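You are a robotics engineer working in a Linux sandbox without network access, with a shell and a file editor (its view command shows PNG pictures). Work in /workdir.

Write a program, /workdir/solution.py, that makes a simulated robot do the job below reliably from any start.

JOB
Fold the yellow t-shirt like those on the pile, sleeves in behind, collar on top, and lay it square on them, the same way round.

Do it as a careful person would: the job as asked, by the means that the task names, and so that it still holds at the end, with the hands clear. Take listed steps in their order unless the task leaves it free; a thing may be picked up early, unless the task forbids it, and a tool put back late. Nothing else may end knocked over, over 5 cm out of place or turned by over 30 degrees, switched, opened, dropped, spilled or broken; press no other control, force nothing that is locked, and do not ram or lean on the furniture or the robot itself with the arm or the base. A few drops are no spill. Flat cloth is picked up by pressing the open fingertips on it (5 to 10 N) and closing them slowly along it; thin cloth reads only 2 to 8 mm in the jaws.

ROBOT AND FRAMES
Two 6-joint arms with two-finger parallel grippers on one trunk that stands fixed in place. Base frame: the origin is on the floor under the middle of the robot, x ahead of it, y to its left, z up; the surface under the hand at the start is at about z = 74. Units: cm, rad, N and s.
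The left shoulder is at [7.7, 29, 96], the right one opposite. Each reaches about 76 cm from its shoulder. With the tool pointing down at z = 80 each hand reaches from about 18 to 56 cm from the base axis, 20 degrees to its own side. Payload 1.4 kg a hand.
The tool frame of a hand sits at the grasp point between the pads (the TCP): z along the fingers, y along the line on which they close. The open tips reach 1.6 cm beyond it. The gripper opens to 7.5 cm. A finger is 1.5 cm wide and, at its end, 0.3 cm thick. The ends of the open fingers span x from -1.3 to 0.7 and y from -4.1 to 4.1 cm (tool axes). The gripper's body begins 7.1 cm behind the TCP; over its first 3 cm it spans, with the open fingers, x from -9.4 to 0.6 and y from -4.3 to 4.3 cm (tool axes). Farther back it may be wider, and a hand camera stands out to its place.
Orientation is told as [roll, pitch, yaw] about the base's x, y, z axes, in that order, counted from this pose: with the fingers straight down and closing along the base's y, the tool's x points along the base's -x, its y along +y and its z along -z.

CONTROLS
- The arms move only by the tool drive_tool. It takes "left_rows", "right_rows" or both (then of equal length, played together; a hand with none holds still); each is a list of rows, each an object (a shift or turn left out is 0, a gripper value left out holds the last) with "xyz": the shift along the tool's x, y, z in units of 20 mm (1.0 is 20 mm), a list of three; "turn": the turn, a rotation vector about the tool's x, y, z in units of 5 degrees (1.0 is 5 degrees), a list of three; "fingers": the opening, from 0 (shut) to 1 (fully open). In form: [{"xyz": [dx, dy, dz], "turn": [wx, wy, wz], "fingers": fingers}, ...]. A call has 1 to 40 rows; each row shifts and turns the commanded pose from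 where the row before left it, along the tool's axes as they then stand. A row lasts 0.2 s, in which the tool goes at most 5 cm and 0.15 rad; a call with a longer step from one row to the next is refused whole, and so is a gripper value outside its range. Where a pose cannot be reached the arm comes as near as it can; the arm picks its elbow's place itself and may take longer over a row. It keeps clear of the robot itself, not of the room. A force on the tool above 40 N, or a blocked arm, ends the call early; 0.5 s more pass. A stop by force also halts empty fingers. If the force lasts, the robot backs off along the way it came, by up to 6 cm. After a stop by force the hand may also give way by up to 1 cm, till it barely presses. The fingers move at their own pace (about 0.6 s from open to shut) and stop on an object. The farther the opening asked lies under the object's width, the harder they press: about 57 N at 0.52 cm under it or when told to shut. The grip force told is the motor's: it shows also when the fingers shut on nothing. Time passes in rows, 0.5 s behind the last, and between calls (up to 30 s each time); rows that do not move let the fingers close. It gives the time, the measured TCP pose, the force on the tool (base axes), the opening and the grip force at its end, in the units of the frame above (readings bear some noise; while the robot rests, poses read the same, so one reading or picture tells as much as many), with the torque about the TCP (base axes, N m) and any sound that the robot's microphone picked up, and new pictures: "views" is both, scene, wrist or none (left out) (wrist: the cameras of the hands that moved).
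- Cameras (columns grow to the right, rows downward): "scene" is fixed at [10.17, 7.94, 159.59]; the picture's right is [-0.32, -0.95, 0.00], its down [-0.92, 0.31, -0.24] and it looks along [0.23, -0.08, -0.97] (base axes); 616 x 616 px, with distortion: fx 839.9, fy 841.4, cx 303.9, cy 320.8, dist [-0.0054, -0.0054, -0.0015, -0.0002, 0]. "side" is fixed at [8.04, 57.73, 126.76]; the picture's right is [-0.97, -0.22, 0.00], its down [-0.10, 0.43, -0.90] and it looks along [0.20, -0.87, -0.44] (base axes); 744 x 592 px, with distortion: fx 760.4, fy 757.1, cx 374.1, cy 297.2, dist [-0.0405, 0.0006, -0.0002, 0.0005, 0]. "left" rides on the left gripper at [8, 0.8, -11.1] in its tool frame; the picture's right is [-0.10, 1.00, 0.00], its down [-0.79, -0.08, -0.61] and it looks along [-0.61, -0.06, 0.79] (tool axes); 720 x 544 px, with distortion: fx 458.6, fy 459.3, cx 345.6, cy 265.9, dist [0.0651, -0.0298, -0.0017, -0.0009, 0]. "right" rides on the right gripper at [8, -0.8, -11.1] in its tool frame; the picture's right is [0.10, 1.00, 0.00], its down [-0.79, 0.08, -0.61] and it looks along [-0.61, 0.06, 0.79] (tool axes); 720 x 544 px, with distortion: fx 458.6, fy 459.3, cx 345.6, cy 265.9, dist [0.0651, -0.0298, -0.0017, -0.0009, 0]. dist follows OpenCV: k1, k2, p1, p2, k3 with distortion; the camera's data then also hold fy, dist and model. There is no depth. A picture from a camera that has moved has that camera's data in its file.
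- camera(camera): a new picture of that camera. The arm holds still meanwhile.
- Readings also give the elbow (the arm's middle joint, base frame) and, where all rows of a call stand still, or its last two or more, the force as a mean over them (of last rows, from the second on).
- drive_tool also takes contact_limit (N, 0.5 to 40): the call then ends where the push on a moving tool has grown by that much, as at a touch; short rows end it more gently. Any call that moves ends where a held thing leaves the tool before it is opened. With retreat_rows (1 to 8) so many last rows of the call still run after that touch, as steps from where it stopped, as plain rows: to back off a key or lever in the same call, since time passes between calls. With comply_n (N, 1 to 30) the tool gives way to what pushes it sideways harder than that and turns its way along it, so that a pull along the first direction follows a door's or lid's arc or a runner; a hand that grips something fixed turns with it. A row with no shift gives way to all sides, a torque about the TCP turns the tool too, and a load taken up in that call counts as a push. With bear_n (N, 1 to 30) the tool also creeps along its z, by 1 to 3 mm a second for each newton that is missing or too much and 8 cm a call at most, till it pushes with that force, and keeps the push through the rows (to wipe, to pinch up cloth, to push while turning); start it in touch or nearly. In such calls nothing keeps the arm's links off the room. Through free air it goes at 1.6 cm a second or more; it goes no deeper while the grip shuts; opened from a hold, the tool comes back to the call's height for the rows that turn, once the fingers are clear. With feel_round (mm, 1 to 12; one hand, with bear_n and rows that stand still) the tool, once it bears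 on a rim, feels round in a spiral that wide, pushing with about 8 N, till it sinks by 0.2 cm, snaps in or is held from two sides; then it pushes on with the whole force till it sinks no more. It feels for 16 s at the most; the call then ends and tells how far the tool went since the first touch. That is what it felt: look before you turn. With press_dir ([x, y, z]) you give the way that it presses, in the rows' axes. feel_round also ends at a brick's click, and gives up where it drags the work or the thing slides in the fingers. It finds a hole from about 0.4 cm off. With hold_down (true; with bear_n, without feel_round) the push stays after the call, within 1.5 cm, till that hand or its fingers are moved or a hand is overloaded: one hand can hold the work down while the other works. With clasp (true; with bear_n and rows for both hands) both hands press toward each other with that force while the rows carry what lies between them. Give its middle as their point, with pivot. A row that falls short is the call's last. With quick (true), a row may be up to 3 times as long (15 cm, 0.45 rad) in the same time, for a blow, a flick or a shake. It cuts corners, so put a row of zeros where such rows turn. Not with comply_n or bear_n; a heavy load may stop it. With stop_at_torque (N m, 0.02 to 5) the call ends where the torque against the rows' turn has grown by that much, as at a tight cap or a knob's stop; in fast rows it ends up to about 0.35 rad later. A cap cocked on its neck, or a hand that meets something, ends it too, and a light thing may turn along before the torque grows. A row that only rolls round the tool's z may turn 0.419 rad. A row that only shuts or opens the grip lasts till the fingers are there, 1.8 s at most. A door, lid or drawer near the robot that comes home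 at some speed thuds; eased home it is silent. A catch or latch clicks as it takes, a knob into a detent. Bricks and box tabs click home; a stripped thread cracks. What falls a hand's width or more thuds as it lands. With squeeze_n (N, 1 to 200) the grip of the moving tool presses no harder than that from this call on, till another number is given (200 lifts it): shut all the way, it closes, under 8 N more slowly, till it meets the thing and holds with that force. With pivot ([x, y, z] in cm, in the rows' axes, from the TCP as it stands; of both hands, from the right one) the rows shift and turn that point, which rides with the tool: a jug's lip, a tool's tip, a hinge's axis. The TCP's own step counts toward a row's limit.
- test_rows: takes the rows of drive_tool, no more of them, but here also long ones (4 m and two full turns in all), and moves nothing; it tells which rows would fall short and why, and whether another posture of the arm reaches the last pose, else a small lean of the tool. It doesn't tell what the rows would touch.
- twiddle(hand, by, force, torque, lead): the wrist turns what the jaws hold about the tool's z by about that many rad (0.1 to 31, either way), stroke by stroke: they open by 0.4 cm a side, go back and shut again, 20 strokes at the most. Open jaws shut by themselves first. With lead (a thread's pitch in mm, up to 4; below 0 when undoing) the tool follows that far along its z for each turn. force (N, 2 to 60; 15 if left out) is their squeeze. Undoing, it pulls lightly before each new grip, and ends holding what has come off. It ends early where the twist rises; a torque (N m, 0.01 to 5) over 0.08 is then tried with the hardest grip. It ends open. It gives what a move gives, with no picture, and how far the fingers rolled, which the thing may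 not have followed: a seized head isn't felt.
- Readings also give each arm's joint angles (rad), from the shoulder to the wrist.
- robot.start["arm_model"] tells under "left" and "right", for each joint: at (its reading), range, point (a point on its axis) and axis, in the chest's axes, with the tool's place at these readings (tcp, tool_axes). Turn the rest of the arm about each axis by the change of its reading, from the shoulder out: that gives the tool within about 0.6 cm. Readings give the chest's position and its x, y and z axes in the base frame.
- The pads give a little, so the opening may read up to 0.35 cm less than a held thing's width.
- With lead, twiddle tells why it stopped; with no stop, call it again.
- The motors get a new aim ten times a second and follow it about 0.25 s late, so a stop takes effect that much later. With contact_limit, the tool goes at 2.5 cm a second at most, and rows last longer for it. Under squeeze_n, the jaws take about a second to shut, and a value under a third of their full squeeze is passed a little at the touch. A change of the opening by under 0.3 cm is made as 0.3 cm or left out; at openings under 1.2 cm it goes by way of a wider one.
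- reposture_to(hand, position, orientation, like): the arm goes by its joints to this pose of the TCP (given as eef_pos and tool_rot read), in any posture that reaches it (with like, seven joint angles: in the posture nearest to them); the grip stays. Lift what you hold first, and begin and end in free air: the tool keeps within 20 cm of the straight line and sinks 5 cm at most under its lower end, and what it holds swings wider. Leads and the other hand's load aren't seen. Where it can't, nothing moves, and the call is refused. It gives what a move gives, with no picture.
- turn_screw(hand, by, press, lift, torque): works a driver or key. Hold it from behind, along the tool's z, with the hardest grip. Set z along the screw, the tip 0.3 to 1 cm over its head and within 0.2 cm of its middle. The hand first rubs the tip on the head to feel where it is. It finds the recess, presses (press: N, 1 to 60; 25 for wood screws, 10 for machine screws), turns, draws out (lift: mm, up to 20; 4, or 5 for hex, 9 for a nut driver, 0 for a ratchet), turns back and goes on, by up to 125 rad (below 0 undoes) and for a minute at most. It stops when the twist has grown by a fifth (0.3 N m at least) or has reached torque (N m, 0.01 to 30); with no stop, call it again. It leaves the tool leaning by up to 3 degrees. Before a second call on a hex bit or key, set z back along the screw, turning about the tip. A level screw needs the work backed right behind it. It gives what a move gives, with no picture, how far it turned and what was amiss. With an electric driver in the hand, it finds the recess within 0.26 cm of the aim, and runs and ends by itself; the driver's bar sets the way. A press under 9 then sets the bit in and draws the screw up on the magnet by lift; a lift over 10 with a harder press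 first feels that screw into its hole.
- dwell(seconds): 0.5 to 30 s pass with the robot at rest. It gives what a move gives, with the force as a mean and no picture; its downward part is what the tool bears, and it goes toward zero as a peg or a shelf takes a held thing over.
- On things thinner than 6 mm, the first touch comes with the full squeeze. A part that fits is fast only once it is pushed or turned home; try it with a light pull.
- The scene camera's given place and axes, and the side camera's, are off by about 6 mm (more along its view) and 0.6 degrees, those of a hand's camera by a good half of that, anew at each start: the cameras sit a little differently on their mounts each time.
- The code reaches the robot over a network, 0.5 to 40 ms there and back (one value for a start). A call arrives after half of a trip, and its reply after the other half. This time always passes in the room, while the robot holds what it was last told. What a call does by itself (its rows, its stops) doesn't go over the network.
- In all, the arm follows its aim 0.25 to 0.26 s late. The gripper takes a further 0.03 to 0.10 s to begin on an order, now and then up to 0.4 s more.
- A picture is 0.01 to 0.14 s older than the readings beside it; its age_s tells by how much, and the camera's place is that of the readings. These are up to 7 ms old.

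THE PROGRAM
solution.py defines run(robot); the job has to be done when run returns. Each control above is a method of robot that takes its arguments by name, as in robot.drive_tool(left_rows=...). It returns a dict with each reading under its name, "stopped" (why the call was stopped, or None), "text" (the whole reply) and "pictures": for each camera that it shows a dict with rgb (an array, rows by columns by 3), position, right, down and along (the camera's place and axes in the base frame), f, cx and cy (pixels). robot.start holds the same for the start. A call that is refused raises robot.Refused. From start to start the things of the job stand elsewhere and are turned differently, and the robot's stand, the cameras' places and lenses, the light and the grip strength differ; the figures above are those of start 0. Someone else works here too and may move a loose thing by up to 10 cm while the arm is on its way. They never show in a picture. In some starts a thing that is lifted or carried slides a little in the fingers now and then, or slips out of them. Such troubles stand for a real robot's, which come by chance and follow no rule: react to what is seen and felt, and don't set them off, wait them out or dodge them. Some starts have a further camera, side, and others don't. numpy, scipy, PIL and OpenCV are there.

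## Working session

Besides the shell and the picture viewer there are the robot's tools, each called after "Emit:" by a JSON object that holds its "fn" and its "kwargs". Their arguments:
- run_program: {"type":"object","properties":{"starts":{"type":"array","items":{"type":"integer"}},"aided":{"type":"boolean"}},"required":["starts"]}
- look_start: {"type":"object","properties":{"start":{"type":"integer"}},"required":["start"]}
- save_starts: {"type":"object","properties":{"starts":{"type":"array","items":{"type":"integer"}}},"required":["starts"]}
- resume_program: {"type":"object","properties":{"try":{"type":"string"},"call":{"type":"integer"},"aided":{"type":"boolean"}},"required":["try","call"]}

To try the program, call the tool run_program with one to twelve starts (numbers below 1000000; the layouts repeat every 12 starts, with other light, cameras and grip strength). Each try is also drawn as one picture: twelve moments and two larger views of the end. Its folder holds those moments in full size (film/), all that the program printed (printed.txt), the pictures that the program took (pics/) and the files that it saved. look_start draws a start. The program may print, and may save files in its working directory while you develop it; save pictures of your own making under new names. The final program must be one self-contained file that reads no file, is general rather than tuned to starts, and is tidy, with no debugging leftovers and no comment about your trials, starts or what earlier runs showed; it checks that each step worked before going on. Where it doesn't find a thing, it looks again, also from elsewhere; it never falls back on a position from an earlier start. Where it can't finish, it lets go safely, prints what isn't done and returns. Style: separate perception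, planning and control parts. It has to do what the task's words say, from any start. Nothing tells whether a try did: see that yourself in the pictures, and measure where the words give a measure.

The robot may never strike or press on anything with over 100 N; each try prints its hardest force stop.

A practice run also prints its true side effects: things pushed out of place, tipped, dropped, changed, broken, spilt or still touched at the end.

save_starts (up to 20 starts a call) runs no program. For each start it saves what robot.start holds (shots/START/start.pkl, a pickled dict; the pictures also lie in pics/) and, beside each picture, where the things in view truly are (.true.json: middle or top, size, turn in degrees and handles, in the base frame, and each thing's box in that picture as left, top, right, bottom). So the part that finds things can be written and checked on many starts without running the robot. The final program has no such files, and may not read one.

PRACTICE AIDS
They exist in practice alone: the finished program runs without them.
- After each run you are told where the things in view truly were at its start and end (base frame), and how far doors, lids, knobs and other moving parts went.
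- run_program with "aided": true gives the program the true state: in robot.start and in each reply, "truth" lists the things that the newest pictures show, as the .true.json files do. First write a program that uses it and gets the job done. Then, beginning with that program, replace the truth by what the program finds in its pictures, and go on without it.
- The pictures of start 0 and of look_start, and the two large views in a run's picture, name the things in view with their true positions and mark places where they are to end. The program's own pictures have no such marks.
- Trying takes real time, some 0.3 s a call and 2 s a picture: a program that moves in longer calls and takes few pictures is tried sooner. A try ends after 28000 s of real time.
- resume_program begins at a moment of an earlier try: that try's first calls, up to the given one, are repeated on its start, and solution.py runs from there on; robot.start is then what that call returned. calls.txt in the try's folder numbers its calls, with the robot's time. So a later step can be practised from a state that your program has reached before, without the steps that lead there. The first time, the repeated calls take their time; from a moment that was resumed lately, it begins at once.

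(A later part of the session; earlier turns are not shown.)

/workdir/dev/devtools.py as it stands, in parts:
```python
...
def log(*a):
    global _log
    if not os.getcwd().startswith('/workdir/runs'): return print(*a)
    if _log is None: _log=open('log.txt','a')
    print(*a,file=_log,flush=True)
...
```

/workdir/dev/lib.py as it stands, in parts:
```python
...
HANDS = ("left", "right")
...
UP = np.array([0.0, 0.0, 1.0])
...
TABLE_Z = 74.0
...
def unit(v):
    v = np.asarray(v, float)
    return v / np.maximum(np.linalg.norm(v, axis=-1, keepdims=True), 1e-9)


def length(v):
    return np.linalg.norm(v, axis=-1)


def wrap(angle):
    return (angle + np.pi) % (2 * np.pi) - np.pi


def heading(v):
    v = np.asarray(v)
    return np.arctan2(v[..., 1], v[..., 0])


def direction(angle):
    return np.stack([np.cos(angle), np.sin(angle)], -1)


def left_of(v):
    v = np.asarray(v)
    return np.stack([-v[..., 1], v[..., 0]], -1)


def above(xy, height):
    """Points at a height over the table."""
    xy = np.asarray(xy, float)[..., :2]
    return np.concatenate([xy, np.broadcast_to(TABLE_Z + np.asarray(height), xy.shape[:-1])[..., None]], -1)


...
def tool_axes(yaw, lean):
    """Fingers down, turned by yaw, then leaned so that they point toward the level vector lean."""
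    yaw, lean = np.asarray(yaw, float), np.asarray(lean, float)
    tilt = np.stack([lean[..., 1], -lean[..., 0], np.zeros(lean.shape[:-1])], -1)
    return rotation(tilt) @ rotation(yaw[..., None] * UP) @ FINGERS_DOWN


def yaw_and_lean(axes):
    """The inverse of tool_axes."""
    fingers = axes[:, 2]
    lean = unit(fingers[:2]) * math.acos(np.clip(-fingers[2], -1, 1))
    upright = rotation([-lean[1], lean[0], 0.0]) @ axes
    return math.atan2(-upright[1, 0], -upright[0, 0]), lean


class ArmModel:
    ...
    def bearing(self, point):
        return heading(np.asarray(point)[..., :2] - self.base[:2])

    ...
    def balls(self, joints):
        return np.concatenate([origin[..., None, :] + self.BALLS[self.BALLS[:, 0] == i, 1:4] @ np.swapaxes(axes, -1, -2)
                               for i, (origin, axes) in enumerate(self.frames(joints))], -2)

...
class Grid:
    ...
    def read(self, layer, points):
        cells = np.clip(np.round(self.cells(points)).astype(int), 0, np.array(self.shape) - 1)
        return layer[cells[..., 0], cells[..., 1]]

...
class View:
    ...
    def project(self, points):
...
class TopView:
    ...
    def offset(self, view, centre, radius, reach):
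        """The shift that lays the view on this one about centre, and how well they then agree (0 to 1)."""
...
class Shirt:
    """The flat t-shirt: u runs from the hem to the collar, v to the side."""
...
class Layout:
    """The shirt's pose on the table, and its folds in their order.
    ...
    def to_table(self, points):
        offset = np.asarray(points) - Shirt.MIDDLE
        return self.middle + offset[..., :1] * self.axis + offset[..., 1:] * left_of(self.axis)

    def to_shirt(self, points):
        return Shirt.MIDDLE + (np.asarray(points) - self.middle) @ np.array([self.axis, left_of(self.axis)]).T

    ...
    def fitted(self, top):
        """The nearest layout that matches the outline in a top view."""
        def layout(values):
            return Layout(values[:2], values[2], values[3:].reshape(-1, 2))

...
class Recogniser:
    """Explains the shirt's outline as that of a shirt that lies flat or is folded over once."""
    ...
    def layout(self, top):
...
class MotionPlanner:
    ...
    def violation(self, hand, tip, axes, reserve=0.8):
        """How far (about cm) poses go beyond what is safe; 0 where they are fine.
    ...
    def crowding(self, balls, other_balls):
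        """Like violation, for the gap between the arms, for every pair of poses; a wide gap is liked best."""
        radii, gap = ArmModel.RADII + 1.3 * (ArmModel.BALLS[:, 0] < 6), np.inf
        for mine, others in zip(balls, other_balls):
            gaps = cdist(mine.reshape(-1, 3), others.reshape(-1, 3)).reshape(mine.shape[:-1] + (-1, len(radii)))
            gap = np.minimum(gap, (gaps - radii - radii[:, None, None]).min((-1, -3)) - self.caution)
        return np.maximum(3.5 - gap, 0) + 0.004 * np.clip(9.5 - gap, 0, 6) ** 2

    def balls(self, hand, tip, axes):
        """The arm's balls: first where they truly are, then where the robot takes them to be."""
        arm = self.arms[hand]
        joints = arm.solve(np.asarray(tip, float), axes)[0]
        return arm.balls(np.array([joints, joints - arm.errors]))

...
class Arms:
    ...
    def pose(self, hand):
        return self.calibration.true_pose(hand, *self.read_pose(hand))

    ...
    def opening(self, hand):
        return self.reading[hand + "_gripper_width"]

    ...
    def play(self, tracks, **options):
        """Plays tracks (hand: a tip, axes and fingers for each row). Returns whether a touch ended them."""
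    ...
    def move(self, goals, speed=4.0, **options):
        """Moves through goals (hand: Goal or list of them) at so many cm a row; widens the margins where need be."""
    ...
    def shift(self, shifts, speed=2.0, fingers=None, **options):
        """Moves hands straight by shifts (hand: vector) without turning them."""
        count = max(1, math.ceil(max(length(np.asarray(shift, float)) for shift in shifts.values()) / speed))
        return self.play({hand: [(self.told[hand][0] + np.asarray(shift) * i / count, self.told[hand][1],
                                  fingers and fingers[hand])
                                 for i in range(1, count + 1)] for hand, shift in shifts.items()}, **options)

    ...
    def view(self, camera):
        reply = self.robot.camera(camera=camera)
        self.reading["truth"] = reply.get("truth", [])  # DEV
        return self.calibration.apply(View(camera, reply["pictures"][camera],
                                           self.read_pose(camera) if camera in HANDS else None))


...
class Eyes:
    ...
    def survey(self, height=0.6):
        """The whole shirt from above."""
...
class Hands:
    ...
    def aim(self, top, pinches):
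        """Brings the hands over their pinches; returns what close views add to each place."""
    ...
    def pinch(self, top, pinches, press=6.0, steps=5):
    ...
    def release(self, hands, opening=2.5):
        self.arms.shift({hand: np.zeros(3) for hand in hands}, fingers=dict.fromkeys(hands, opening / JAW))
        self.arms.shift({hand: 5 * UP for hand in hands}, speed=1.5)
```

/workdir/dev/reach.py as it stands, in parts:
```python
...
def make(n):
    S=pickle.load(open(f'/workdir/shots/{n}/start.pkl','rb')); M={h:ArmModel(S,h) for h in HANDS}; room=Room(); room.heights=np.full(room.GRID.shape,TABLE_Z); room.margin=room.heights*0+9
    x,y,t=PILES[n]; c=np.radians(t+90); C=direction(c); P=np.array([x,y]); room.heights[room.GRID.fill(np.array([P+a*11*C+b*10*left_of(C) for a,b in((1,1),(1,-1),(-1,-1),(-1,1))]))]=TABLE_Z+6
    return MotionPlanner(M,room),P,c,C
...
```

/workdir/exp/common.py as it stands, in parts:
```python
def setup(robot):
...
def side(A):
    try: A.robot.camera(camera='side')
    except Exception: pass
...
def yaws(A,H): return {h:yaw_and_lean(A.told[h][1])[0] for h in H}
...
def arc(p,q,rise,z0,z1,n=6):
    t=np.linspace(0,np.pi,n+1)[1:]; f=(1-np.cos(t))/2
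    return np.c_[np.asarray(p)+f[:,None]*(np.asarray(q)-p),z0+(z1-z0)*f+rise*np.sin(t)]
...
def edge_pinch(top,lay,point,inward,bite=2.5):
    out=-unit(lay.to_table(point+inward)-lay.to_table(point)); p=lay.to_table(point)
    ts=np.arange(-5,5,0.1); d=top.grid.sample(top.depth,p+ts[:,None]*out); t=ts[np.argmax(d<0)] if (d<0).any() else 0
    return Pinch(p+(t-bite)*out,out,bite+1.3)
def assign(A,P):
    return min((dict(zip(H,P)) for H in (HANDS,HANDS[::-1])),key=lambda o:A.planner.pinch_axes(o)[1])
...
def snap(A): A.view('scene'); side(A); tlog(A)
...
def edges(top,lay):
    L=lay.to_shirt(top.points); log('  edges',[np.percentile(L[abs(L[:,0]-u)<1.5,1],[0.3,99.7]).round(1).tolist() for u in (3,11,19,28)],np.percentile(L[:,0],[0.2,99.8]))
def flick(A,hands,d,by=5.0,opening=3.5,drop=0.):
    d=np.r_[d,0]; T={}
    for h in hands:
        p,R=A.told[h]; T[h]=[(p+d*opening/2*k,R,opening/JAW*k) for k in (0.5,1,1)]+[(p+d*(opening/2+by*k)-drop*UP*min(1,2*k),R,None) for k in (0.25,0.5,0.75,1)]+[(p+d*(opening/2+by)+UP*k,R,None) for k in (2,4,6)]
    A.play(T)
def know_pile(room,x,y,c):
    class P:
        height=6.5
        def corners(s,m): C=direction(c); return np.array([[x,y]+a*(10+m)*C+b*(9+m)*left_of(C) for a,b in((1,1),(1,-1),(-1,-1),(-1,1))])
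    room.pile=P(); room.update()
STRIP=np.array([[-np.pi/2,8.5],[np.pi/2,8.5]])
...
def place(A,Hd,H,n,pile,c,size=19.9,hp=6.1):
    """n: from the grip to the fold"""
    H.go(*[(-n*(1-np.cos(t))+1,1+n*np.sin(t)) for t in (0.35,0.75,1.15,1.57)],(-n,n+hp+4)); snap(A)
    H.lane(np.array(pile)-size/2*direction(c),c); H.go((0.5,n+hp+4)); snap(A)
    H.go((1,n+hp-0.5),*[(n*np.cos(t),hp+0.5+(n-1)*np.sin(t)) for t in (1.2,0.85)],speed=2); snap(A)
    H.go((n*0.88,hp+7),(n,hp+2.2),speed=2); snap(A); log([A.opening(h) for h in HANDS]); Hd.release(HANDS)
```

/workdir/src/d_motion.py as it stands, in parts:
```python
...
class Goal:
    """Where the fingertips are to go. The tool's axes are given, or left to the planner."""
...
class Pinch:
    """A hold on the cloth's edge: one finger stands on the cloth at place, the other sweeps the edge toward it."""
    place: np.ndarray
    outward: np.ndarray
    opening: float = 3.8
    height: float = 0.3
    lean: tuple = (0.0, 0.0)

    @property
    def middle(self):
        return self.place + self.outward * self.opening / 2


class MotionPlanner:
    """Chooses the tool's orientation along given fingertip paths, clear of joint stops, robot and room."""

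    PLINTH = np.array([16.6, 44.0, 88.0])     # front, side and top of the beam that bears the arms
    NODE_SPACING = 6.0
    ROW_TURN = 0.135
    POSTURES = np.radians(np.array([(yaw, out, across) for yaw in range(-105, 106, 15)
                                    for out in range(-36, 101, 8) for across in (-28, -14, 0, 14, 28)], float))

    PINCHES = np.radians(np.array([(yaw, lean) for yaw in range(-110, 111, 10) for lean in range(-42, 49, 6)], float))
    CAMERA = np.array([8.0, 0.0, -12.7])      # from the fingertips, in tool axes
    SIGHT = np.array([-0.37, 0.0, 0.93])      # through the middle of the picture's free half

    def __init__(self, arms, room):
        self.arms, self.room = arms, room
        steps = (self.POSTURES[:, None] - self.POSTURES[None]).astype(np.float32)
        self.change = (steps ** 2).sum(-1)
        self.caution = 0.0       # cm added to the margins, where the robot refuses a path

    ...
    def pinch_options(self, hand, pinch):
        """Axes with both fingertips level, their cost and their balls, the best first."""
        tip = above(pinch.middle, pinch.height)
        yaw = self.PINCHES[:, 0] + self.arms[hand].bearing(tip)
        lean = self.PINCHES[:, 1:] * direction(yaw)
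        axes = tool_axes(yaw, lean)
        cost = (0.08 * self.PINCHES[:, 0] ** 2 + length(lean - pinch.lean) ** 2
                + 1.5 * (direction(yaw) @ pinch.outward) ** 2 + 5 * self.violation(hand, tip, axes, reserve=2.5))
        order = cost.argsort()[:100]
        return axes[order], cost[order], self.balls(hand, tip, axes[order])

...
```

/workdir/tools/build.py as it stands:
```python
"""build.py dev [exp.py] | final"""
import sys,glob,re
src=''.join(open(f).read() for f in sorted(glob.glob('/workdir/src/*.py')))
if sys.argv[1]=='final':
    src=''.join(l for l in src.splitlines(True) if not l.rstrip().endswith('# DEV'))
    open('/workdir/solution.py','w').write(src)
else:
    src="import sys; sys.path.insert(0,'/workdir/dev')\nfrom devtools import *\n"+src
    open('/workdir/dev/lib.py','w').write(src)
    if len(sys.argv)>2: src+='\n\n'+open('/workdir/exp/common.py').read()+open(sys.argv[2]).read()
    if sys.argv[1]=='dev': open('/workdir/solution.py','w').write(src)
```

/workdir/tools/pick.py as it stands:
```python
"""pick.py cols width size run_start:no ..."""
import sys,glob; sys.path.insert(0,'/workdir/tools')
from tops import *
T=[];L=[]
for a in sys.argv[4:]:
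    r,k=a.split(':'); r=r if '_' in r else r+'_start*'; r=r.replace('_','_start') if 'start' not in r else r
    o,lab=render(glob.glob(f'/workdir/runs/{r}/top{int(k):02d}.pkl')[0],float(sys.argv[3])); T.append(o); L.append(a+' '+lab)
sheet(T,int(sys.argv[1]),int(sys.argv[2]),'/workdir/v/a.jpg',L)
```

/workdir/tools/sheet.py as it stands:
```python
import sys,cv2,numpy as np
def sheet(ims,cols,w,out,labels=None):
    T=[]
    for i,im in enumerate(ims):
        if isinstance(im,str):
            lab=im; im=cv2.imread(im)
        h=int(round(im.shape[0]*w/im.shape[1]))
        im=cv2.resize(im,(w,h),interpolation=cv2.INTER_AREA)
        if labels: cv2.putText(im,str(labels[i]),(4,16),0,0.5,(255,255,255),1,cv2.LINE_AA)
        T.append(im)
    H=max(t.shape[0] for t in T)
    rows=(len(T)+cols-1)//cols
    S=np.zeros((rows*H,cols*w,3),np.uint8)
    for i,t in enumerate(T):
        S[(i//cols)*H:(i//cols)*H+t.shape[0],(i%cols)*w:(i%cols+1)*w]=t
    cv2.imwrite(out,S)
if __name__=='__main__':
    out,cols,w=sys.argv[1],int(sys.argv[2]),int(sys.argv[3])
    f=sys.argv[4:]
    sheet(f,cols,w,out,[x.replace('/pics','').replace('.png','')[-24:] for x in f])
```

View /workdir/v/b.jpg

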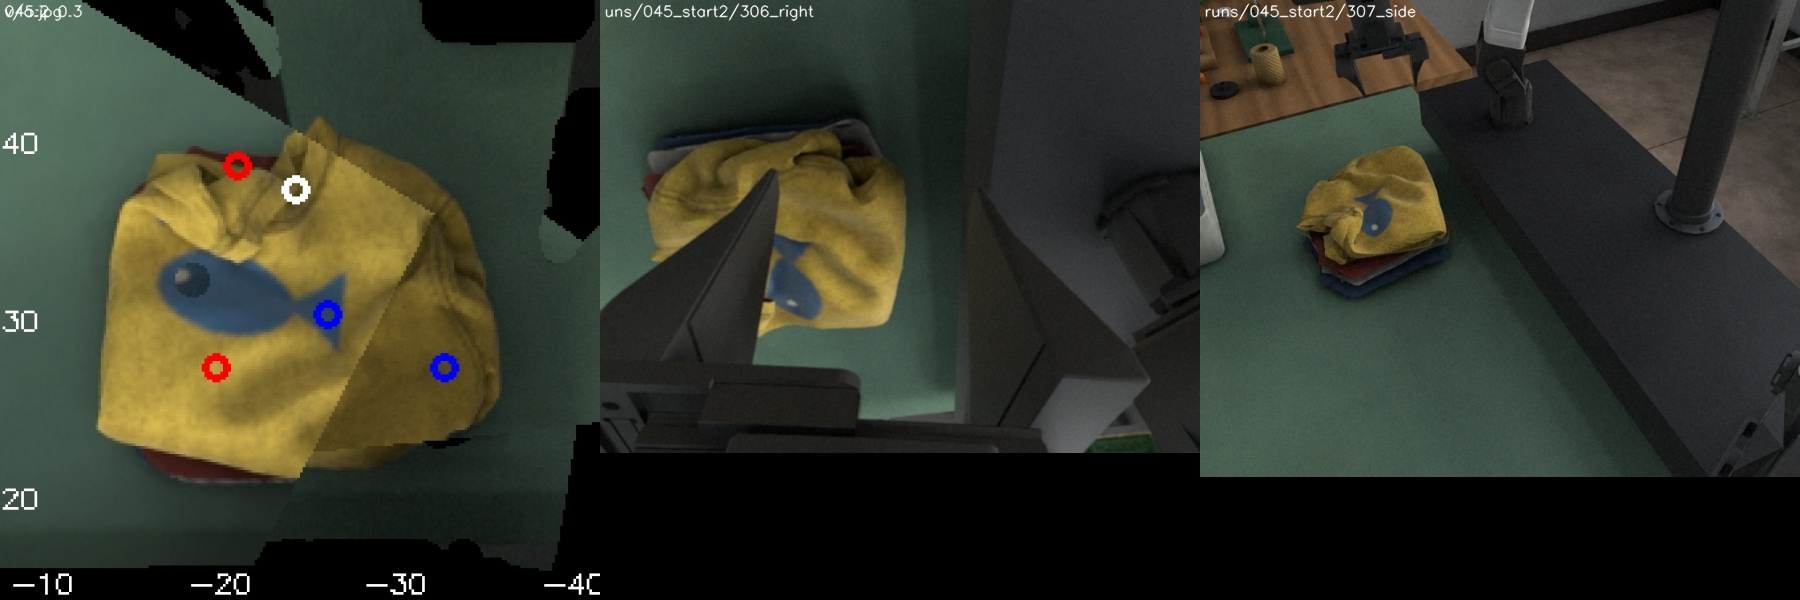

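```bash
cd /workdir; cat > dev/site2.py <<'E'
import sys;sys.path.insert(0,'/workdir/dev')
from lib import *
from reach import make
pl,P,c,C=make(2); pl.room.heights[:]=TABLE_Z
def opts(hand,mid,out,tol=(-12,0,12)):
    tip=above(mid,0.3); yaw=np.array([heading(out)+np.pi/2+k*np.pi+np.radians(t) for k in (0,1) for t in tol])[:,None]+0*np.arange(17); l=np.radians(np.arange(-48,49,6.))+0*yaw
    yaw,l=yaw.ravel(),l.ravel(); ax=tool_axes(yaw,l[:,None]*direction(yaw)); cost=l**2+5*pl.violation(hand,tip,ax,2.0); k=cost.argsort()[:40]
    return cost[k],pl.balls(hand,tip,ax[k])
def cost(mid,a,gap):
    out=direction(a); s=left_of(out)*np.sign(left_of(out)[1]+1e-9)
    (lc,lb),(rc,rb)=opts('left',mid+s*gap/2,out),opts('right',mid-s*gap/2,out)
    return (lc[:,None]+rc+5*pl.crowding(lb,rb)).min()
for a in (0,-15,-30,-45,-60):
    print('axis',a,' y=',list(range(24,-21,-4)))
    for x in range(58,23,-3):
        print(x,' '.join(f'{min(99,cost(np.array([x,y],float),np.radians(a),13)):4.1f}' for y in range(24,-21,-4)))
E
time python3 dev/site2.py
```

```text
axis 0  y= [24, 20, 16, 12, 8, 4, 0, -4, -8, -12, -16, -20]
58 29.6 18.8  9.1  0.8  0.7  0.7  1.2  0.7  0.7  0.8  9.1 18.8
55 17.4  6.1  0.8  0.7  0.5  0.5  0.5  0.5  0.5  0.7  0.8  6.1
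52  5.5  0.8  0.8  0.6  0.5  0.5  0.5  0.5  0.5  0.6  0.8  0.8
49  0.8  0.7  0.7  0.5  0.5  0.5  0.5  0.5  0.5  0.5  0.7  0.7
46  0.8  0.7  0.5  0.5  0.5  0.5  0.5  0.5  0.5  0.5  0.5  0.7
43  0.7  0.7  0.7  0.5  0.5  0.5  0.5  0.5  0.5  0.5  0.7  0.7
40  0.7  0.7  0.7  0.5  0.5  0.5  0.5  0.5  0.5  0.5  0.7  0.7
37  0.7  0.7  0.7  0.7  0.5  0.5  0.5  0.5  0.5  0.6  0.7  0.7
34  0.8  0.7  0.7  0.7  0.5  0.5  0.5  0.5  0.5  0.6  0.7  0.7
31  0.8  0.8  0.7  0.7  0.6  0.5  0.5  0.5  0.6  0.6  0.7  0.8
28  0.8  0.8  0.8  0.7  0.6  0.5  0.5  0.5  0.6  0.7  0.7  0.8
25  0.8  0.8  0.7  0.7  0.7  0.6  0.5  0.6  0.6  0.7  0.7  0.8
axis -15  y= [24, 20, 16, 12, 8, 4, 0, -4, -8, -12, -16, -20]
58 18.0  9.9 12.8 13.9 13.7 13.3 14.5 17.3 21.7 27.5 34.7 43.2
55  2.7  1.0  0.8  0.7  0.6  0.5  0.9  2.5  7.2 13.4 21.0 29.9
52  0.9  0.9  0.8  0.7  0.6  0.6  0.5  0.5  0.5  0.9  7.4 16.8
49  0.8  0.8  0.8  0.7  0.7  0.7  0.5  0.5  0.5  0.7  0.7  3.9
46  0.8  0.8  0.8  0.7  0.7  0.7  0.5  0.5  0.5  0.5  0.5  0.7
43  0.9  0.8  0.8  0.8  0.7  0.7  0.5  0.5  0.5  0.5  0.5  0.7
40  0.9  0.9  0.8  0.8  0.8  0.7  0.7  0.5  0.5  0.5  0.5  0.6
37  0.9  0.9  0.8  0.8  0.8  0.7  0.7  0.5  0.5  0.5  0.5  0.5
34  1.0  0.9  0.9  0.8  0.8  0.8  0.7  0.5  0.5  0.5  0.5  0.5
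31  1.1  1.0  0.9  0.9  0.8  0.8  0.7  0.5  0.5  0.5  0.5  0.5
28  1.1  1.1  1.0  0.9  0.9  0.8  0.7  0.6  0.5  0.5  0.5  0.5
25  7.6  7.6  7.7  7.6  7.1  6.8  6.6  5.9  5.3  3.9  2.6  4.2
axis -30  y= [24, 20, 16, 12, 8, 4, 0, -4, -8, -12, -16, -20]
58 20.5 16.5 21.0 21.0 26.3 34.4 42.7 47.3 54.1 59.2 65.7 73.3
55  5.4  4.1  6.0  7.3 13.3 20.8 28.3 34.5 39.4 44.8 51.6 59.7
52  1.2  1.1  1.1  1.1  2.4  8.6 14.8 19.9 24.8 30.5 37.7 46.1
49  1.1  1.0  1.0  1.0  0.9  0.8  0.8  5.3 10.2 16.2 23.8 32.7
46  1.1  1.0  1.0  1.0  0.9  0.9  0.8  0.7  0.6  2.1 10.2 19.5
43  1.1  1.1  1.1  1.0  0.9  0.9  0.8  0.8  0.6  0.5  0.5  6.6
40  1.1  1.1  1.1  1.1  1.0  0.9  0.8  0.8  0.7  0.5  0.5  0.5
37  1.1  1.1  1.2  1.1  1.0  0.9  0.8  0.8  0.7  0.5  0.5  0.6
34  1.1  1.1  1.1  1.2  1.1  1.0  0.9  0.8  0.8  0.5  0.5  0.5
31  1.2  1.2  1.1  1.1  1.2  1.1  1.0  0.9  0.8  0.7  0.5  0.5
28  3.7  3.7  3.6  3.6  3.5  3.6  3.6  3.3  2.1  1.0  0.9  0.7
25 17.6 18.7 18.6 18.6 18.6 18.5 20.9 21.4 24.2 24.1 22.2 19.3
axis -45  y= [24, 20, 16, 12, 8, 4, 0, -4, -8, -12, -16, -20]
58 20.8 15.5 19.4 23.4 29.6 33.1 43.7 48.3 53.8 64.3 79.5 92.4
55 15.0 11.2 13.3 14.4 19.1 27.2 32.8 42.9 46.5 55.5 69.2 83.7
52  9.2  2.3  1.4  3.5  7.1 15.6 23.7 32.7 42.6 45.4 58.9 73.9
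49  1.4  1.8  1.3  1.1  1.3  3.6  9.8 20.7 33.2 42.8 49.2 64.5
46  1.2  1.1  1.2  1.1  1.1  1.2  1.3  7.6 20.1 31.9 42.0 52.0
43  1.0  1.0  1.0  1.1  1.1  1.1  1.1  1.1  8.9 19.0 29.0 38.7
40  1.0  0.9  1.0  1.0  1.2  1.1  1.2  1.1  0.9  6.0 15.9 25.7
37  0.9  1.0  1.0  1.1  1.2  1.2  1.1  1.1  1.0  0.8  2.6 12.8
34  1.0  1.1  1.1  1.4  1.4  1.3  1.2  1.3  3.2  1.1  0.8  1.0
31 10.5 12.7 13.8 14.0 14.4 14.1 14.0 15.0 21.2 22.1  9.4  5.6
28 24.9 27.1 28.9 28.4 29.1 29.4 29.1 33.1 33.1 33.3 30.3 25.5
25 37.1 35.8 32.6 34.5 33.7 35.2 36.5 36.7 36.9 36.6 33.3 31.5
axis -60  y= [24, 20, 16, 12, 8, 4, 0, -4, -8, -12, -16, -20]
58 29.6 24.4 22.9 23.0 26.0 29.9 31.0 45.4 61.6 68.8 70.8 90.1
55 17.7 20.2 18.2 18.7 20.9 25.3 30.6 30.7 49.7 61.1 65.9 77.0
52 13.6 13.6 16.1 15.6 15.0 15.5 23.2 28.4 33.8 52.2 60.2 68.1
49  8.0  6.2  8.0 10.1  4.1 10.5 15.5 23.3 28.1 43.4 52.0 61.1
46  1.4  1.4  1.1  1.4  1.4  1.3  6.3 15.5 25.7 31.4 47.5 52.6
43  1.2  1.1  1.0  1.0  0.9  1.0  1.3  5.0 18.0 27.9 41.8 48.4
40  1.0  1.0  0.9  0.9  0.9  1.1  1.2  1.2  7.0 21.5 36.3 49.0
37  2.3  2.2  1.1  1.1  2.4  2.9  2.4  5.0  4.9 15.6 30.3 40.5
34 13.9 11.0 10.7 13.9 15.3 15.6 19.1 19.8 20.2 24.6 30.5 43.9
31 26.6 23.5 21.5 22.7 24.3 24.8 26.1 28.9 30.2 33.1 31.3 42.5
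28 35.7 27.0 26.2 24.2 26.4 26.3 26.2 28.2 29.4 31.7 31.3 38.8
25 31.8 26.1 24.2 24.8 25.6 27.5 32.5 33.7 35.1 38.1 38.1 36.3
real	0m16.732s
user	0m16.200s
sys	0m0.267s
```

```bash
cd /workdir; grep -n " 280\.\| 28[0-9]\.[0-9] s" runs/040_start2/calls.txt; python3 - <<'E'
p='src/d_motion.py'; s=open(p).read()
s=s.replace("""    PINCHES = np.radians(np.array([(yaw, lean) for yaw in range(-110, 111, 10) for lean in range(-42, 49, 6)], float))
""","""    PINCHES = np.radians(np.array([(side + skew, lean) for side in (-90, 90) for skew in range(-60, 61, 10)
                                   for lean in range(-48, 49, 6)], float))
""")
s=s.replace("""        yaw = self.PINCHES[:, 0] + self.arms[hand].bearing(tip)
""","""        yaw = self.PINCHES[:, 0] + heading(pinch.outward)
""")
s=s.replace("""        cost = (0.08 * self.PINCHES[:, 0] ** 2 + length(lean - pinch.lean) ** 2
                + 1.5 * (direction(yaw) @ pinch.outward) ** 2 + 5 * self.violation(hand, tip, axes, reserve=2.5))
        order = cost.argsort()[:100]""","""        cost = (0.08 * wrap(yaw - self.arms[hand].bearing(tip)) ** 2 + length(lean - pinch.lean) ** 2
                + pinch.strictness * np.cos(self.PINCHES[:, 0]) ** 2 + 5 * self.violation(hand, tip, axes, reserve=2.0))
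        order = cost.argsort()[:80]""")
s=s.replace("""    lean: tuple = (0.0, 0.0)
""","""    lean: tuple = (0.0, 0.0)
    strictness: float = 10.0     # the cost of closing askew to outward
""")
open(p,'w').write(s)
E
cat >> exp/common.py <<'E'
def variant(first): return int(os.path.basename(os.getcwd())[:3])-first
E
cat > exp/e14.py <<'E'
def main(robot):
    A,E,Hd,room=setup(robot); R=Recogniser(); know_pile(room,31.5,-24.2,0.07); V=variant(46); log('VARIANT',V)
    top=E.survey(); lay=R.layout(top); log(lay); edges(top,lay)
    s=max((1,-1),key=lambda s:lay.place(Shirt.CUFF*[1,s])[0]); n=left_of(lay.axis)*s
    if V in (0,2): b=1.3 if V==0 else 2.0; P=[edge_pinch(top,lay,np.array([2.,14*s]),np.array([0,-s]),b),edge_pinch(top,lay,np.array([23.5,20*s]),np.array([0,-s]),b)]
    else: P=[edge_pinch(top,lay,np.array([0,12.3*s]),np.array([1.,0]),2.0),edge_pinch(top,lay,np.array([27.5,19.0*s]),unit([-1,-0.3*s]),2.0)]
    pin=assign(A,P); hem,cuff=pin
    Hd.pinch(top,pin); log('  w',[A.opening(h) for h in HANDS]); L=lay.to_shirt(top.points); near=[np.percentile(s*L[abs(L[:,0]-u)<3,1],0.5) for u in (4,26)]; log('  near',near)
    yaw=yaws(A,pin); P={h:lay.to_shirt(p.place) for h,p in pin.items()}; log(P)
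    M={h:np.array([p[0],(2*(k+17.5)+a)*s-p[1]]) for (h,p),a,k in zip(P.items(),(-1.5,0.0),near)}; log(M)
    ways={hem:arc(P[hem],M[hem],3,1,1.2),cuff:arc(P[cuff],M[cuff],7,1,1.8)}
    A.move({h:[Goal(above(lay.to_table(p[:2]),p[2]),yaw=yaw[h],lean=n*1.2) for p in w] for h,w in ways.items()},speed=2.5); snap(A)
    log('  lean',[np.degrees(yaw_and_lean(A.told[h][1])[1]) for h in HANDS])
    if V==2: flick(A,HANDS,-n,4.5,2.0,0.3)
    else: Hd.release(HANDS)
    top=E.survey(); lay=Layout(lay.middle,lay.turn,STRIP).fitted(top); log(lay); edges(top,lay); side(A)
E
python3 tools/build.py dev exp/e14.py
```

```text
142:142 280.2 s drive_tool
143:143 280.3 s camera
144:144 281.9 s test_rows
145:145 286.6 s drive_tool
146:146 287.3 s drive_tool
147:147 287.3 s camera
148:148 287.4 s camera
149:149 288.6 s drive_tool
```

Emit:
{"fn": "resume_program", "kwargs": {"try": "040_start2", "call": 143, "aided": true}}

```text
start 2: the program ran to its end; ended at 311 s after 19 calls; force stops 0; side effects: none; picture: runs/046_start2/film.png
truly, at the start (base frame, cm): yellow t-shirt middle [36.7, 1.5, 76.2], its own corners (two of the hem, then the upper outer ends) [[32.2, -4.2, 75.7], [31.8, -1.0, 74.1], [37.6, -1.3, 74.1], [29.4, 10.5, 74.1]], the middle of its top edge [39.8, 3.7, 74.4], 23% lying open; folded red t-shirt middle [31.5, -24.2, 79.1], turned -86.0 degrees; folded white t-shirt middle [31.4, -24.6, 77.0], turned -85.0 degrees; folded blue t-shirt middle [32.0, -24.2, 75.0], turned -88.0 degrees
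truly, at the end (base frame, cm): yellow t-shirt middle [41.1, 10.4, 74.8], its own corners (two of the hem, then the upper outer ends) [[46.1, 29.9, 74.5], [59.2, 22.0, 74.2], [39.7, 3.3, 76.4], [41.3, 1.2, 74.7]], the middle of its top edge [31.8, -3.8, 74.2], 61% lying open; folded red t-shirt middle [31.5, -24.2, 79.1], turned -86.0 degrees; folded white t-shirt middle [31.4, -24.6, 77.0], turned -85.0 degrees; folded blue t-shirt middle [32.0, -24.2, 75.0], turned -88.0 degrees; twine spool middle [35.8, -79.5, 77.7], turned -90.0 degrees
```

Emit:
{"fn": "resume_program", "kwargs": {"try": "040_start2", "call": 143, "aided": true}}

```text
start 2: the program ran to its end; ended at 313 s after 19 calls; force stops 0; side effects: none; picture: runs/047_start2/film.png
truly, at the start (base frame, cm): yellow t-shirt middle [36.7, 1.5, 76.2], its own corners (two of the hem, then the upper outer ends) [[32.2, -4.2, 75.7], [31.8, -1.0, 74.1], [37.6, -1.3, 74.1], [29.4, 10.5, 74.1]], the middle of its top edge [39.8, 3.7, 74.4], 23% lying open; folded red t-shirt middle [31.5, -24.2, 79.1], turned -86.0 degrees; folded white t-shirt middle [31.4, -24.6, 77.0], turned -85.0 degrees; folded blue t-shirt middle [32.0, -24.2, 75.0], turned -88.0 degrees
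truly, at the end (base frame, cm): yellow t-shirt middle [40.2, 10.8, 74.9], its own corners (two of the hem, then the upper outer ends) [[45.4, 29.9, 74.6], [53.3, 24.0, 74.9], [37.8, -0.8, 76.4], [41.3, 1.2, 75.1]], the middle of its top edge [31.8, -3.5, 74.2], 50% lying open; folded red t-shirt middle [31.5, -24.2, 79.1], turned -86.0 degrees; folded white t-shirt middle [31.4, -24.6, 77.0], turned -85.0 degrees; folded blue t-shirt middle [32.0, -24.2, 75.0], turned -88.0 degrees; twine spool middle [35.8, -79.5, 77.7], turned -90.0 degrees
```

Emit:
{"fn": "resume_program", "kwargs": {"try": "040_start2", "call": 143, "aided": true}}

```text
start 2: the program ran to its end; ended at 311 s after 18 calls; force stops 0; side effects: none; picture: runs/048_start2/film.png
truly, at the start (base frame, cm): yellow t-shirt middle [36.7, 1.5, 76.2], its own corners (two of the hem, then the upper outer ends) [[32.2, -4.2, 75.7], [31.8, -1.0, 74.1], [37.6, -1.3, 74.1], [29.4, 10.5, 74.1]], the middle of its top edge [39.8, 3.7, 74.4], 23% lying open; folded red t-shirt middle [31.5, -24.2, 79.1], turned -86.0 degrees; folded white t-shirt middle [31.4, -24.6, 77.0], turned -85.0 degrees; folded blue t-shirt middle [32.0, -24.2, 75.0], turned -88.0 degrees
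truly, at the end (base frame, cm): yellow t-shirt middle [37.3, 13.9, 74.8], its own corners (two of the hem, then the upper outer ends) [[42.9, 32.9, 74.6], [51.9, 27.0, 75.5], [36.0, 6.8, 76.7], [38.0, 4.6, 75.1]], the middle of its top edge [28.6, -0.8, 74.2], 53% lying open; folded red t-shirt middle [31.5, -24.2, 79.1], turned -86.0 degrees; folded white t-shirt middle [31.4, -24.6, 77.0], turned -85.0 degrees; folded blue t-shirt middle [32.0, -24.2, 75.0], turned -88.0 degrees; twine spool middle [35.8, -79.5, 77.7], turned -90.0 degrees
```

```bash
cd /workdir; for r in 046 047 048; do grep -v "^  fill\|^t=\|^match\|^resumed\|SURVEY\|^Layout\|^   " runs/${r}_start2/log.txt | cut -c1-170| tail -n +4; done; python3 tools/pick.py 3 600 46 046:2 047:2 048:2
```

```text
  pinch {'left': (array([58.5, 20.4]), 49.0, array([19.6, 22.7])), 'right': (array([53.2, -1.4]), 59.0, array([15.4, 25.8]))} 1.52
  close left [ 0.4 -1.8] 0.67
  close right [-0.4 -2.4] 0.29
  w [0.0, 0.15]
  near [-8.412037539156001, -6.804006647557904]
{'left': array([ 2. , 12.4]), 'right': array([23.5, 19. ])}
{'left': array([2. , 4.3]), 'right': array([23.5,  2.4])}
  T [[46.1, 29.8, 74.5], [59.2, 21.8, 74.2], [38.7, 3.5, 76.0], [41.5, 1.0, 74.9]] [32.1, -4.2, 74.2] 0.59 78.4
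  lean [array([ 50., -20.]), array([29.1, 11.7])]
  T [[46.1, 29.9, 74.5], [59.2, 22.0, 74.2], [39.7, 3.3, 76.4], [41.3, 1.2, 74.7]] [31.8, -3.8, 74.2] 0.61 78.3
  edges [[-9.0, 13.5], [-8.8, 12.4], [-8.4, 11.3], [-8.1, 10.8]] [-0.4 37.5]
  pinch {'left': (array([59.2, 21.7]), -31.0, array([15.5, -9.2])), 'right': (array([51. , -5.3]), -14.0, array([11.6, -2.9]))} 0.2
  close left [ 0.3 -0.4] 0.75
  close right [-1.2 -1.5] 0.63
  w [0.22, 0.15]
  near [-8.38761221017303, -6.812857045065135]
{'left': array([ 0.6, 12.3]), 'right': array([28. , 19.1])}
{'left': array([0.6, 4.4]), 'right': array([28. ,  2.2])}
  T [[45.4, 30.0, 74.5], [53.1, 23.9, 74.7], [36.9, -0.9, 76.7], [41.3, 1.1, 75.2]] [31.8, -4.0, 74.2] 0.5 77.6
  lean [array([ 42.5, -18. ]), array([34.2, -4.1])]
  T [[45.4, 29.9, 74.6], [53.3, 24.0, 74.9], [37.8, -0.8, 76.4], [41.3, 1.2, 75.1]] [31.8, -3.5, 74.2] 0.5 77.7
  edges [[-11.6, 5.2], [-10.2, 7.0], [-9.3, 7.8], [-8.2, 7.8]] [-0.3 37.2]
  pinch {'left': (array([57.9, 20.8]), 49.0, array([15.7, 18.2])), 'right': (array([52.6, -1.1]), 59.0, array([15.4, 25.8]))} 1.43
  close left [ 0.4 -1.6] 0.74
  close right [-0.4 -2.4] 0.27
  w [0.19, 0.28]
  near [-8.38761221017303, -6.812857045065135]
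{'left': array([ 2. , 11.7]), 'right': array([23.5, 18.3])}
{'left': array([2., 5.]), 'right': array([23.5,  3.1])}
  T [[46.6, 29.7, 74.6], [56.0, 23.1, 75.1], [39.7, 3.5, 75.8], [41.9, 1.4, 75.2]] [32.5, -4.0, 74.2] 0.53 77.5
  lean [array([ 49.9, -20.4]), array([29.2, 11.3])]
  T [[42.9, 32.9, 74.6], [51.9, 27.0, 75.5], [36.0, 6.8, 76.7], [38.0, 4.6, 75.1]] [28.6, -0.8, 74.2] 0.53 77.6
  edges [[-9.8, 6.5], [-9.4, 8.4], [-8.9, 9.1], [-8.2, 9.4]] [-0.5 37.5]
```

View /workdir/v/a.jpg

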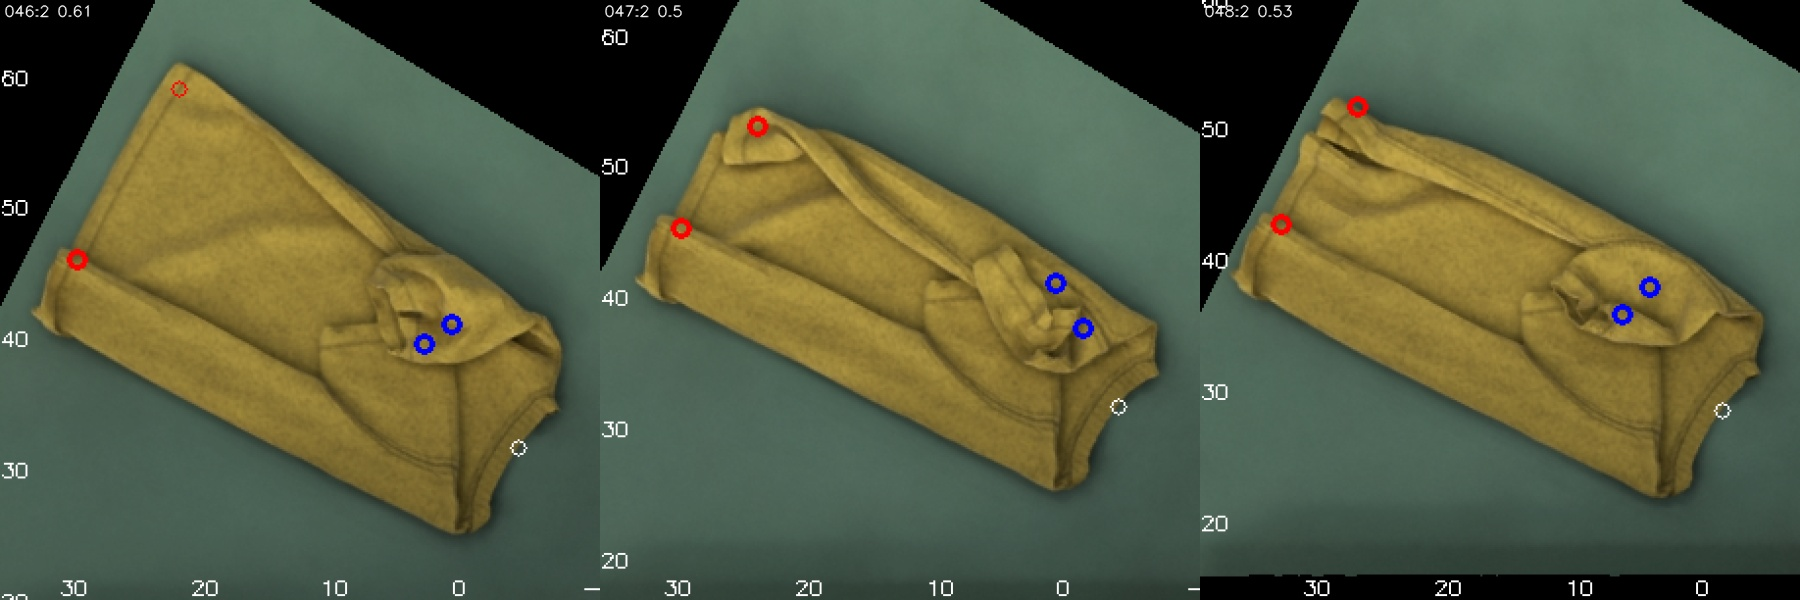

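```bash
cd /workdir; cat >> dev/devtools.py <<'E'
def overlay(view,pts,name,marks=()):
    im=view.rgb[...,::-1].copy()
    for p in view.project(pts):
        if abs(p).max()<2000: cv2.circle(im,tuple(int(x) for x in p),1,(255,0,255),-1)
    for m in marks: cv2.drawMarker(im,tuple(int(x) for x in view.project(np.asarray(m))),(255,255,0),cv2.MARKER_CROSS,14,1)
    cv2.imwrite(name,im)
E
cat > exp/e15.py <<'E'
def main(robot):
    A,E,Hd,room=setup(robot); R=Recogniser(); know_pile(room,31.5,-24.2,0.07)
    top=E.survey(); lay=R.layout(top); s=max((1,-1),key=lambda s:lay.place(Shirt.CUFF*[1,s])[0]); k=0
    for P in ([edge_pinch(top,lay,np.array([2.,14*s]),np.array([0,-s]),2),edge_pinch(top,lay,np.array([23.5,20*s]),np.array([0,-s]),2)],
              [edge_pinch(top,lay,np.array([0,12.3*s]),np.array([1.,0]),2.0),edge_pinch(top,lay,np.array([27.5,19.0*s]),unit([-1,-0.3*s]),2.0)],
              [edge_pinch(top,lay,np.array([0,-6.*s]),np.array([1.,0]),2.0),edge_pinch(top,lay,np.array([35,-4.0*s]),unit([-1,0]),2.0)]):
        pin=assign(A,P); Hd.aim(top,pin)
        A.shift({h:-2*UP for h in pin},fingers={h:0.45 for h in pin})
        for h,p in pin.items():
            for stage in (0,1):
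                if stage:
                    tip,axes=A.told[h]; A.play({h:[(tip,axes,None)]*12},bear_n=3,press_dir=(axes.T@-UP).tolist())
                v=A.view(h); tip,axes=A.pose(h); w=A.opening(h)/2
                log('  ',h,stage,tip,top.offset(v,p.place,9,3.5)); 
                overlay(v,above(top.outline,0.3),f'o{k:02d}.jpg',[tip+axes[:,1]*w,tip-axes[:,1]*w]); k+=1
        A.shift({h:5*UP for h in pin})
E
python3 tools/build.py dev exp/e15.py
```

```text
(no output)
```

Emit:
{"fn": "resume_program", "kwargs": {"try": "040_start2", "call": 143, "aided": true}}

```text
start 2: the program ran to its end; ended at 325 s after 40 calls; force stops 0; side effects: none; picture: runs/049_start2/film.png
truly, at the start (base frame, cm): yellow t-shirt middle [36.7, 1.5, 76.2], its own corners (two of the hem, then the upper outer ends) [[32.2, -4.2, 75.7], [31.8, -1.0, 74.1], [37.6, -1.3, 74.1], [29.4, 10.5, 74.1]], the middle of its top edge [39.8, 3.7, 74.4], 23% lying open; folded red t-shirt middle [31.5, -24.2, 79.1], turned -86.0 degrees; folded white t-shirt middle [31.4, -24.6, 77.0], turned -85.0 degrees; folded blue t-shirt middle [32.0, -24.2, 75.0], turned -88.0 degrees
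truly, at the end (base frame, cm): yellow t-shirt middle [41.9, 9.6, 74.6], its own corners (two of the hem, then the upper outer ends) [[45.9, 30.2, 74.5], [59.1, 21.7, 74.2], [52.8, -5.4, 74.1], [41.1, 1.0, 75.3]], the middle of its top edge [31.5, -4.1, 74.2], 70% lying open; folded red t-shirt middle [31.5, -24.2, 79.1], turned -86.0 degrees; folded blue t-shirt middle [32.0, -24.2, 75.0], turned -88.0 degrees; folded white t-shirt middle [31.4, -24.6, 77.0], turned -85.0 degrees
```

```bash
cd /workdir; d=runs/049_start2; grep -v "^  fill\|^t=\|^match\|^resumed\|SURVEY\|^Layout" $d/log.txt | cut -c1-170; python3 tools/sheet.py v/b.jpg 3 620 $d/o{01,05,09,03,07,11}.jpg
```

```text
  T [[45.8, 29.9, 74.5], [58.8, 21.8, 74.2], [52.7, -5.3, 74.1], [41.1, 1.0, 75.3]] [31.5, -4.1, 74.2] 0.7 76.8
  pinch {'left': (array([57.9, 20.8]), 49.0, array([15.7, 18.2])), 'right': (array([52.6, -1.1]), 59.0, array([15.4, 25.8]))} 1.43
  close left [ 0.4 -1.6] 0.73
  close right [ 0.1 -2.2] 0.26
   left 0 [59.5 20.3 76.9] (array([ 0.3, -1.8]), 0.6827294230461121)
   left 1 [59.6 20.2 74.9] (array([1.8, 1.6]), 0.37319424748420715)
   right 0 [53.6 -2.  76.6] (array([ 0.3, -2.4]), 0.28039076924324036)
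   right 1 [53.7 -1.9 75. ] (array([-0.8, -2.5]), 0.22452907264232635)
  pinch {'left': (array([59.2, 21.7]), -31.0, array([15.5, -9.2])), 'right': (array([51. , -5.3]), -14.0, array([11.6, -2.9]))} 0.2
  close left [ 0.3 -0.4] 0.62
  close right [-1.2 -1.6] 0.61
   left 0 [59.9 23.3 76.8] (array([ 0. , -0.4]), 0.5746872425079346)
   left 1 [60.1 23.2 75. ] (array([ 0. , -0.3]), 0.4189547598361969)
   right 0 [50.3 -7.1 76.7] (array([-1.5, -1.6]), 0.5421552062034607)
   right 1 [50.3 -7.  75.2] (array([-1.5, -1.5]), 0.45297062397003174)
  pinch {'left': (array([43.3, 30.9]), -31.0, array([0., 0.])), 'right': (array([27.2, -0. ]), -31.0, array([-5.2,  3.1]))} 0.22
  close left [ 0.8 -0.3] 0.52
  close right [-0.6  0.3] 0.71
   left 0 [44.1 32.3 76.6] (array([ 0.6, -0.1]), 0.447810560464859)
   left 1 [44.4 32.3 75.2] (array([ 0.6, -0.1]), 0.4409463703632355)
   right 0 [26.3 -1.6 76.8] (array([-0.6,  0.1]), 0.5792778730392456)
   right 1 [26.2 -1.5 75.4] (array([-0.6,  0. ]), 0.5620983839035034)
```

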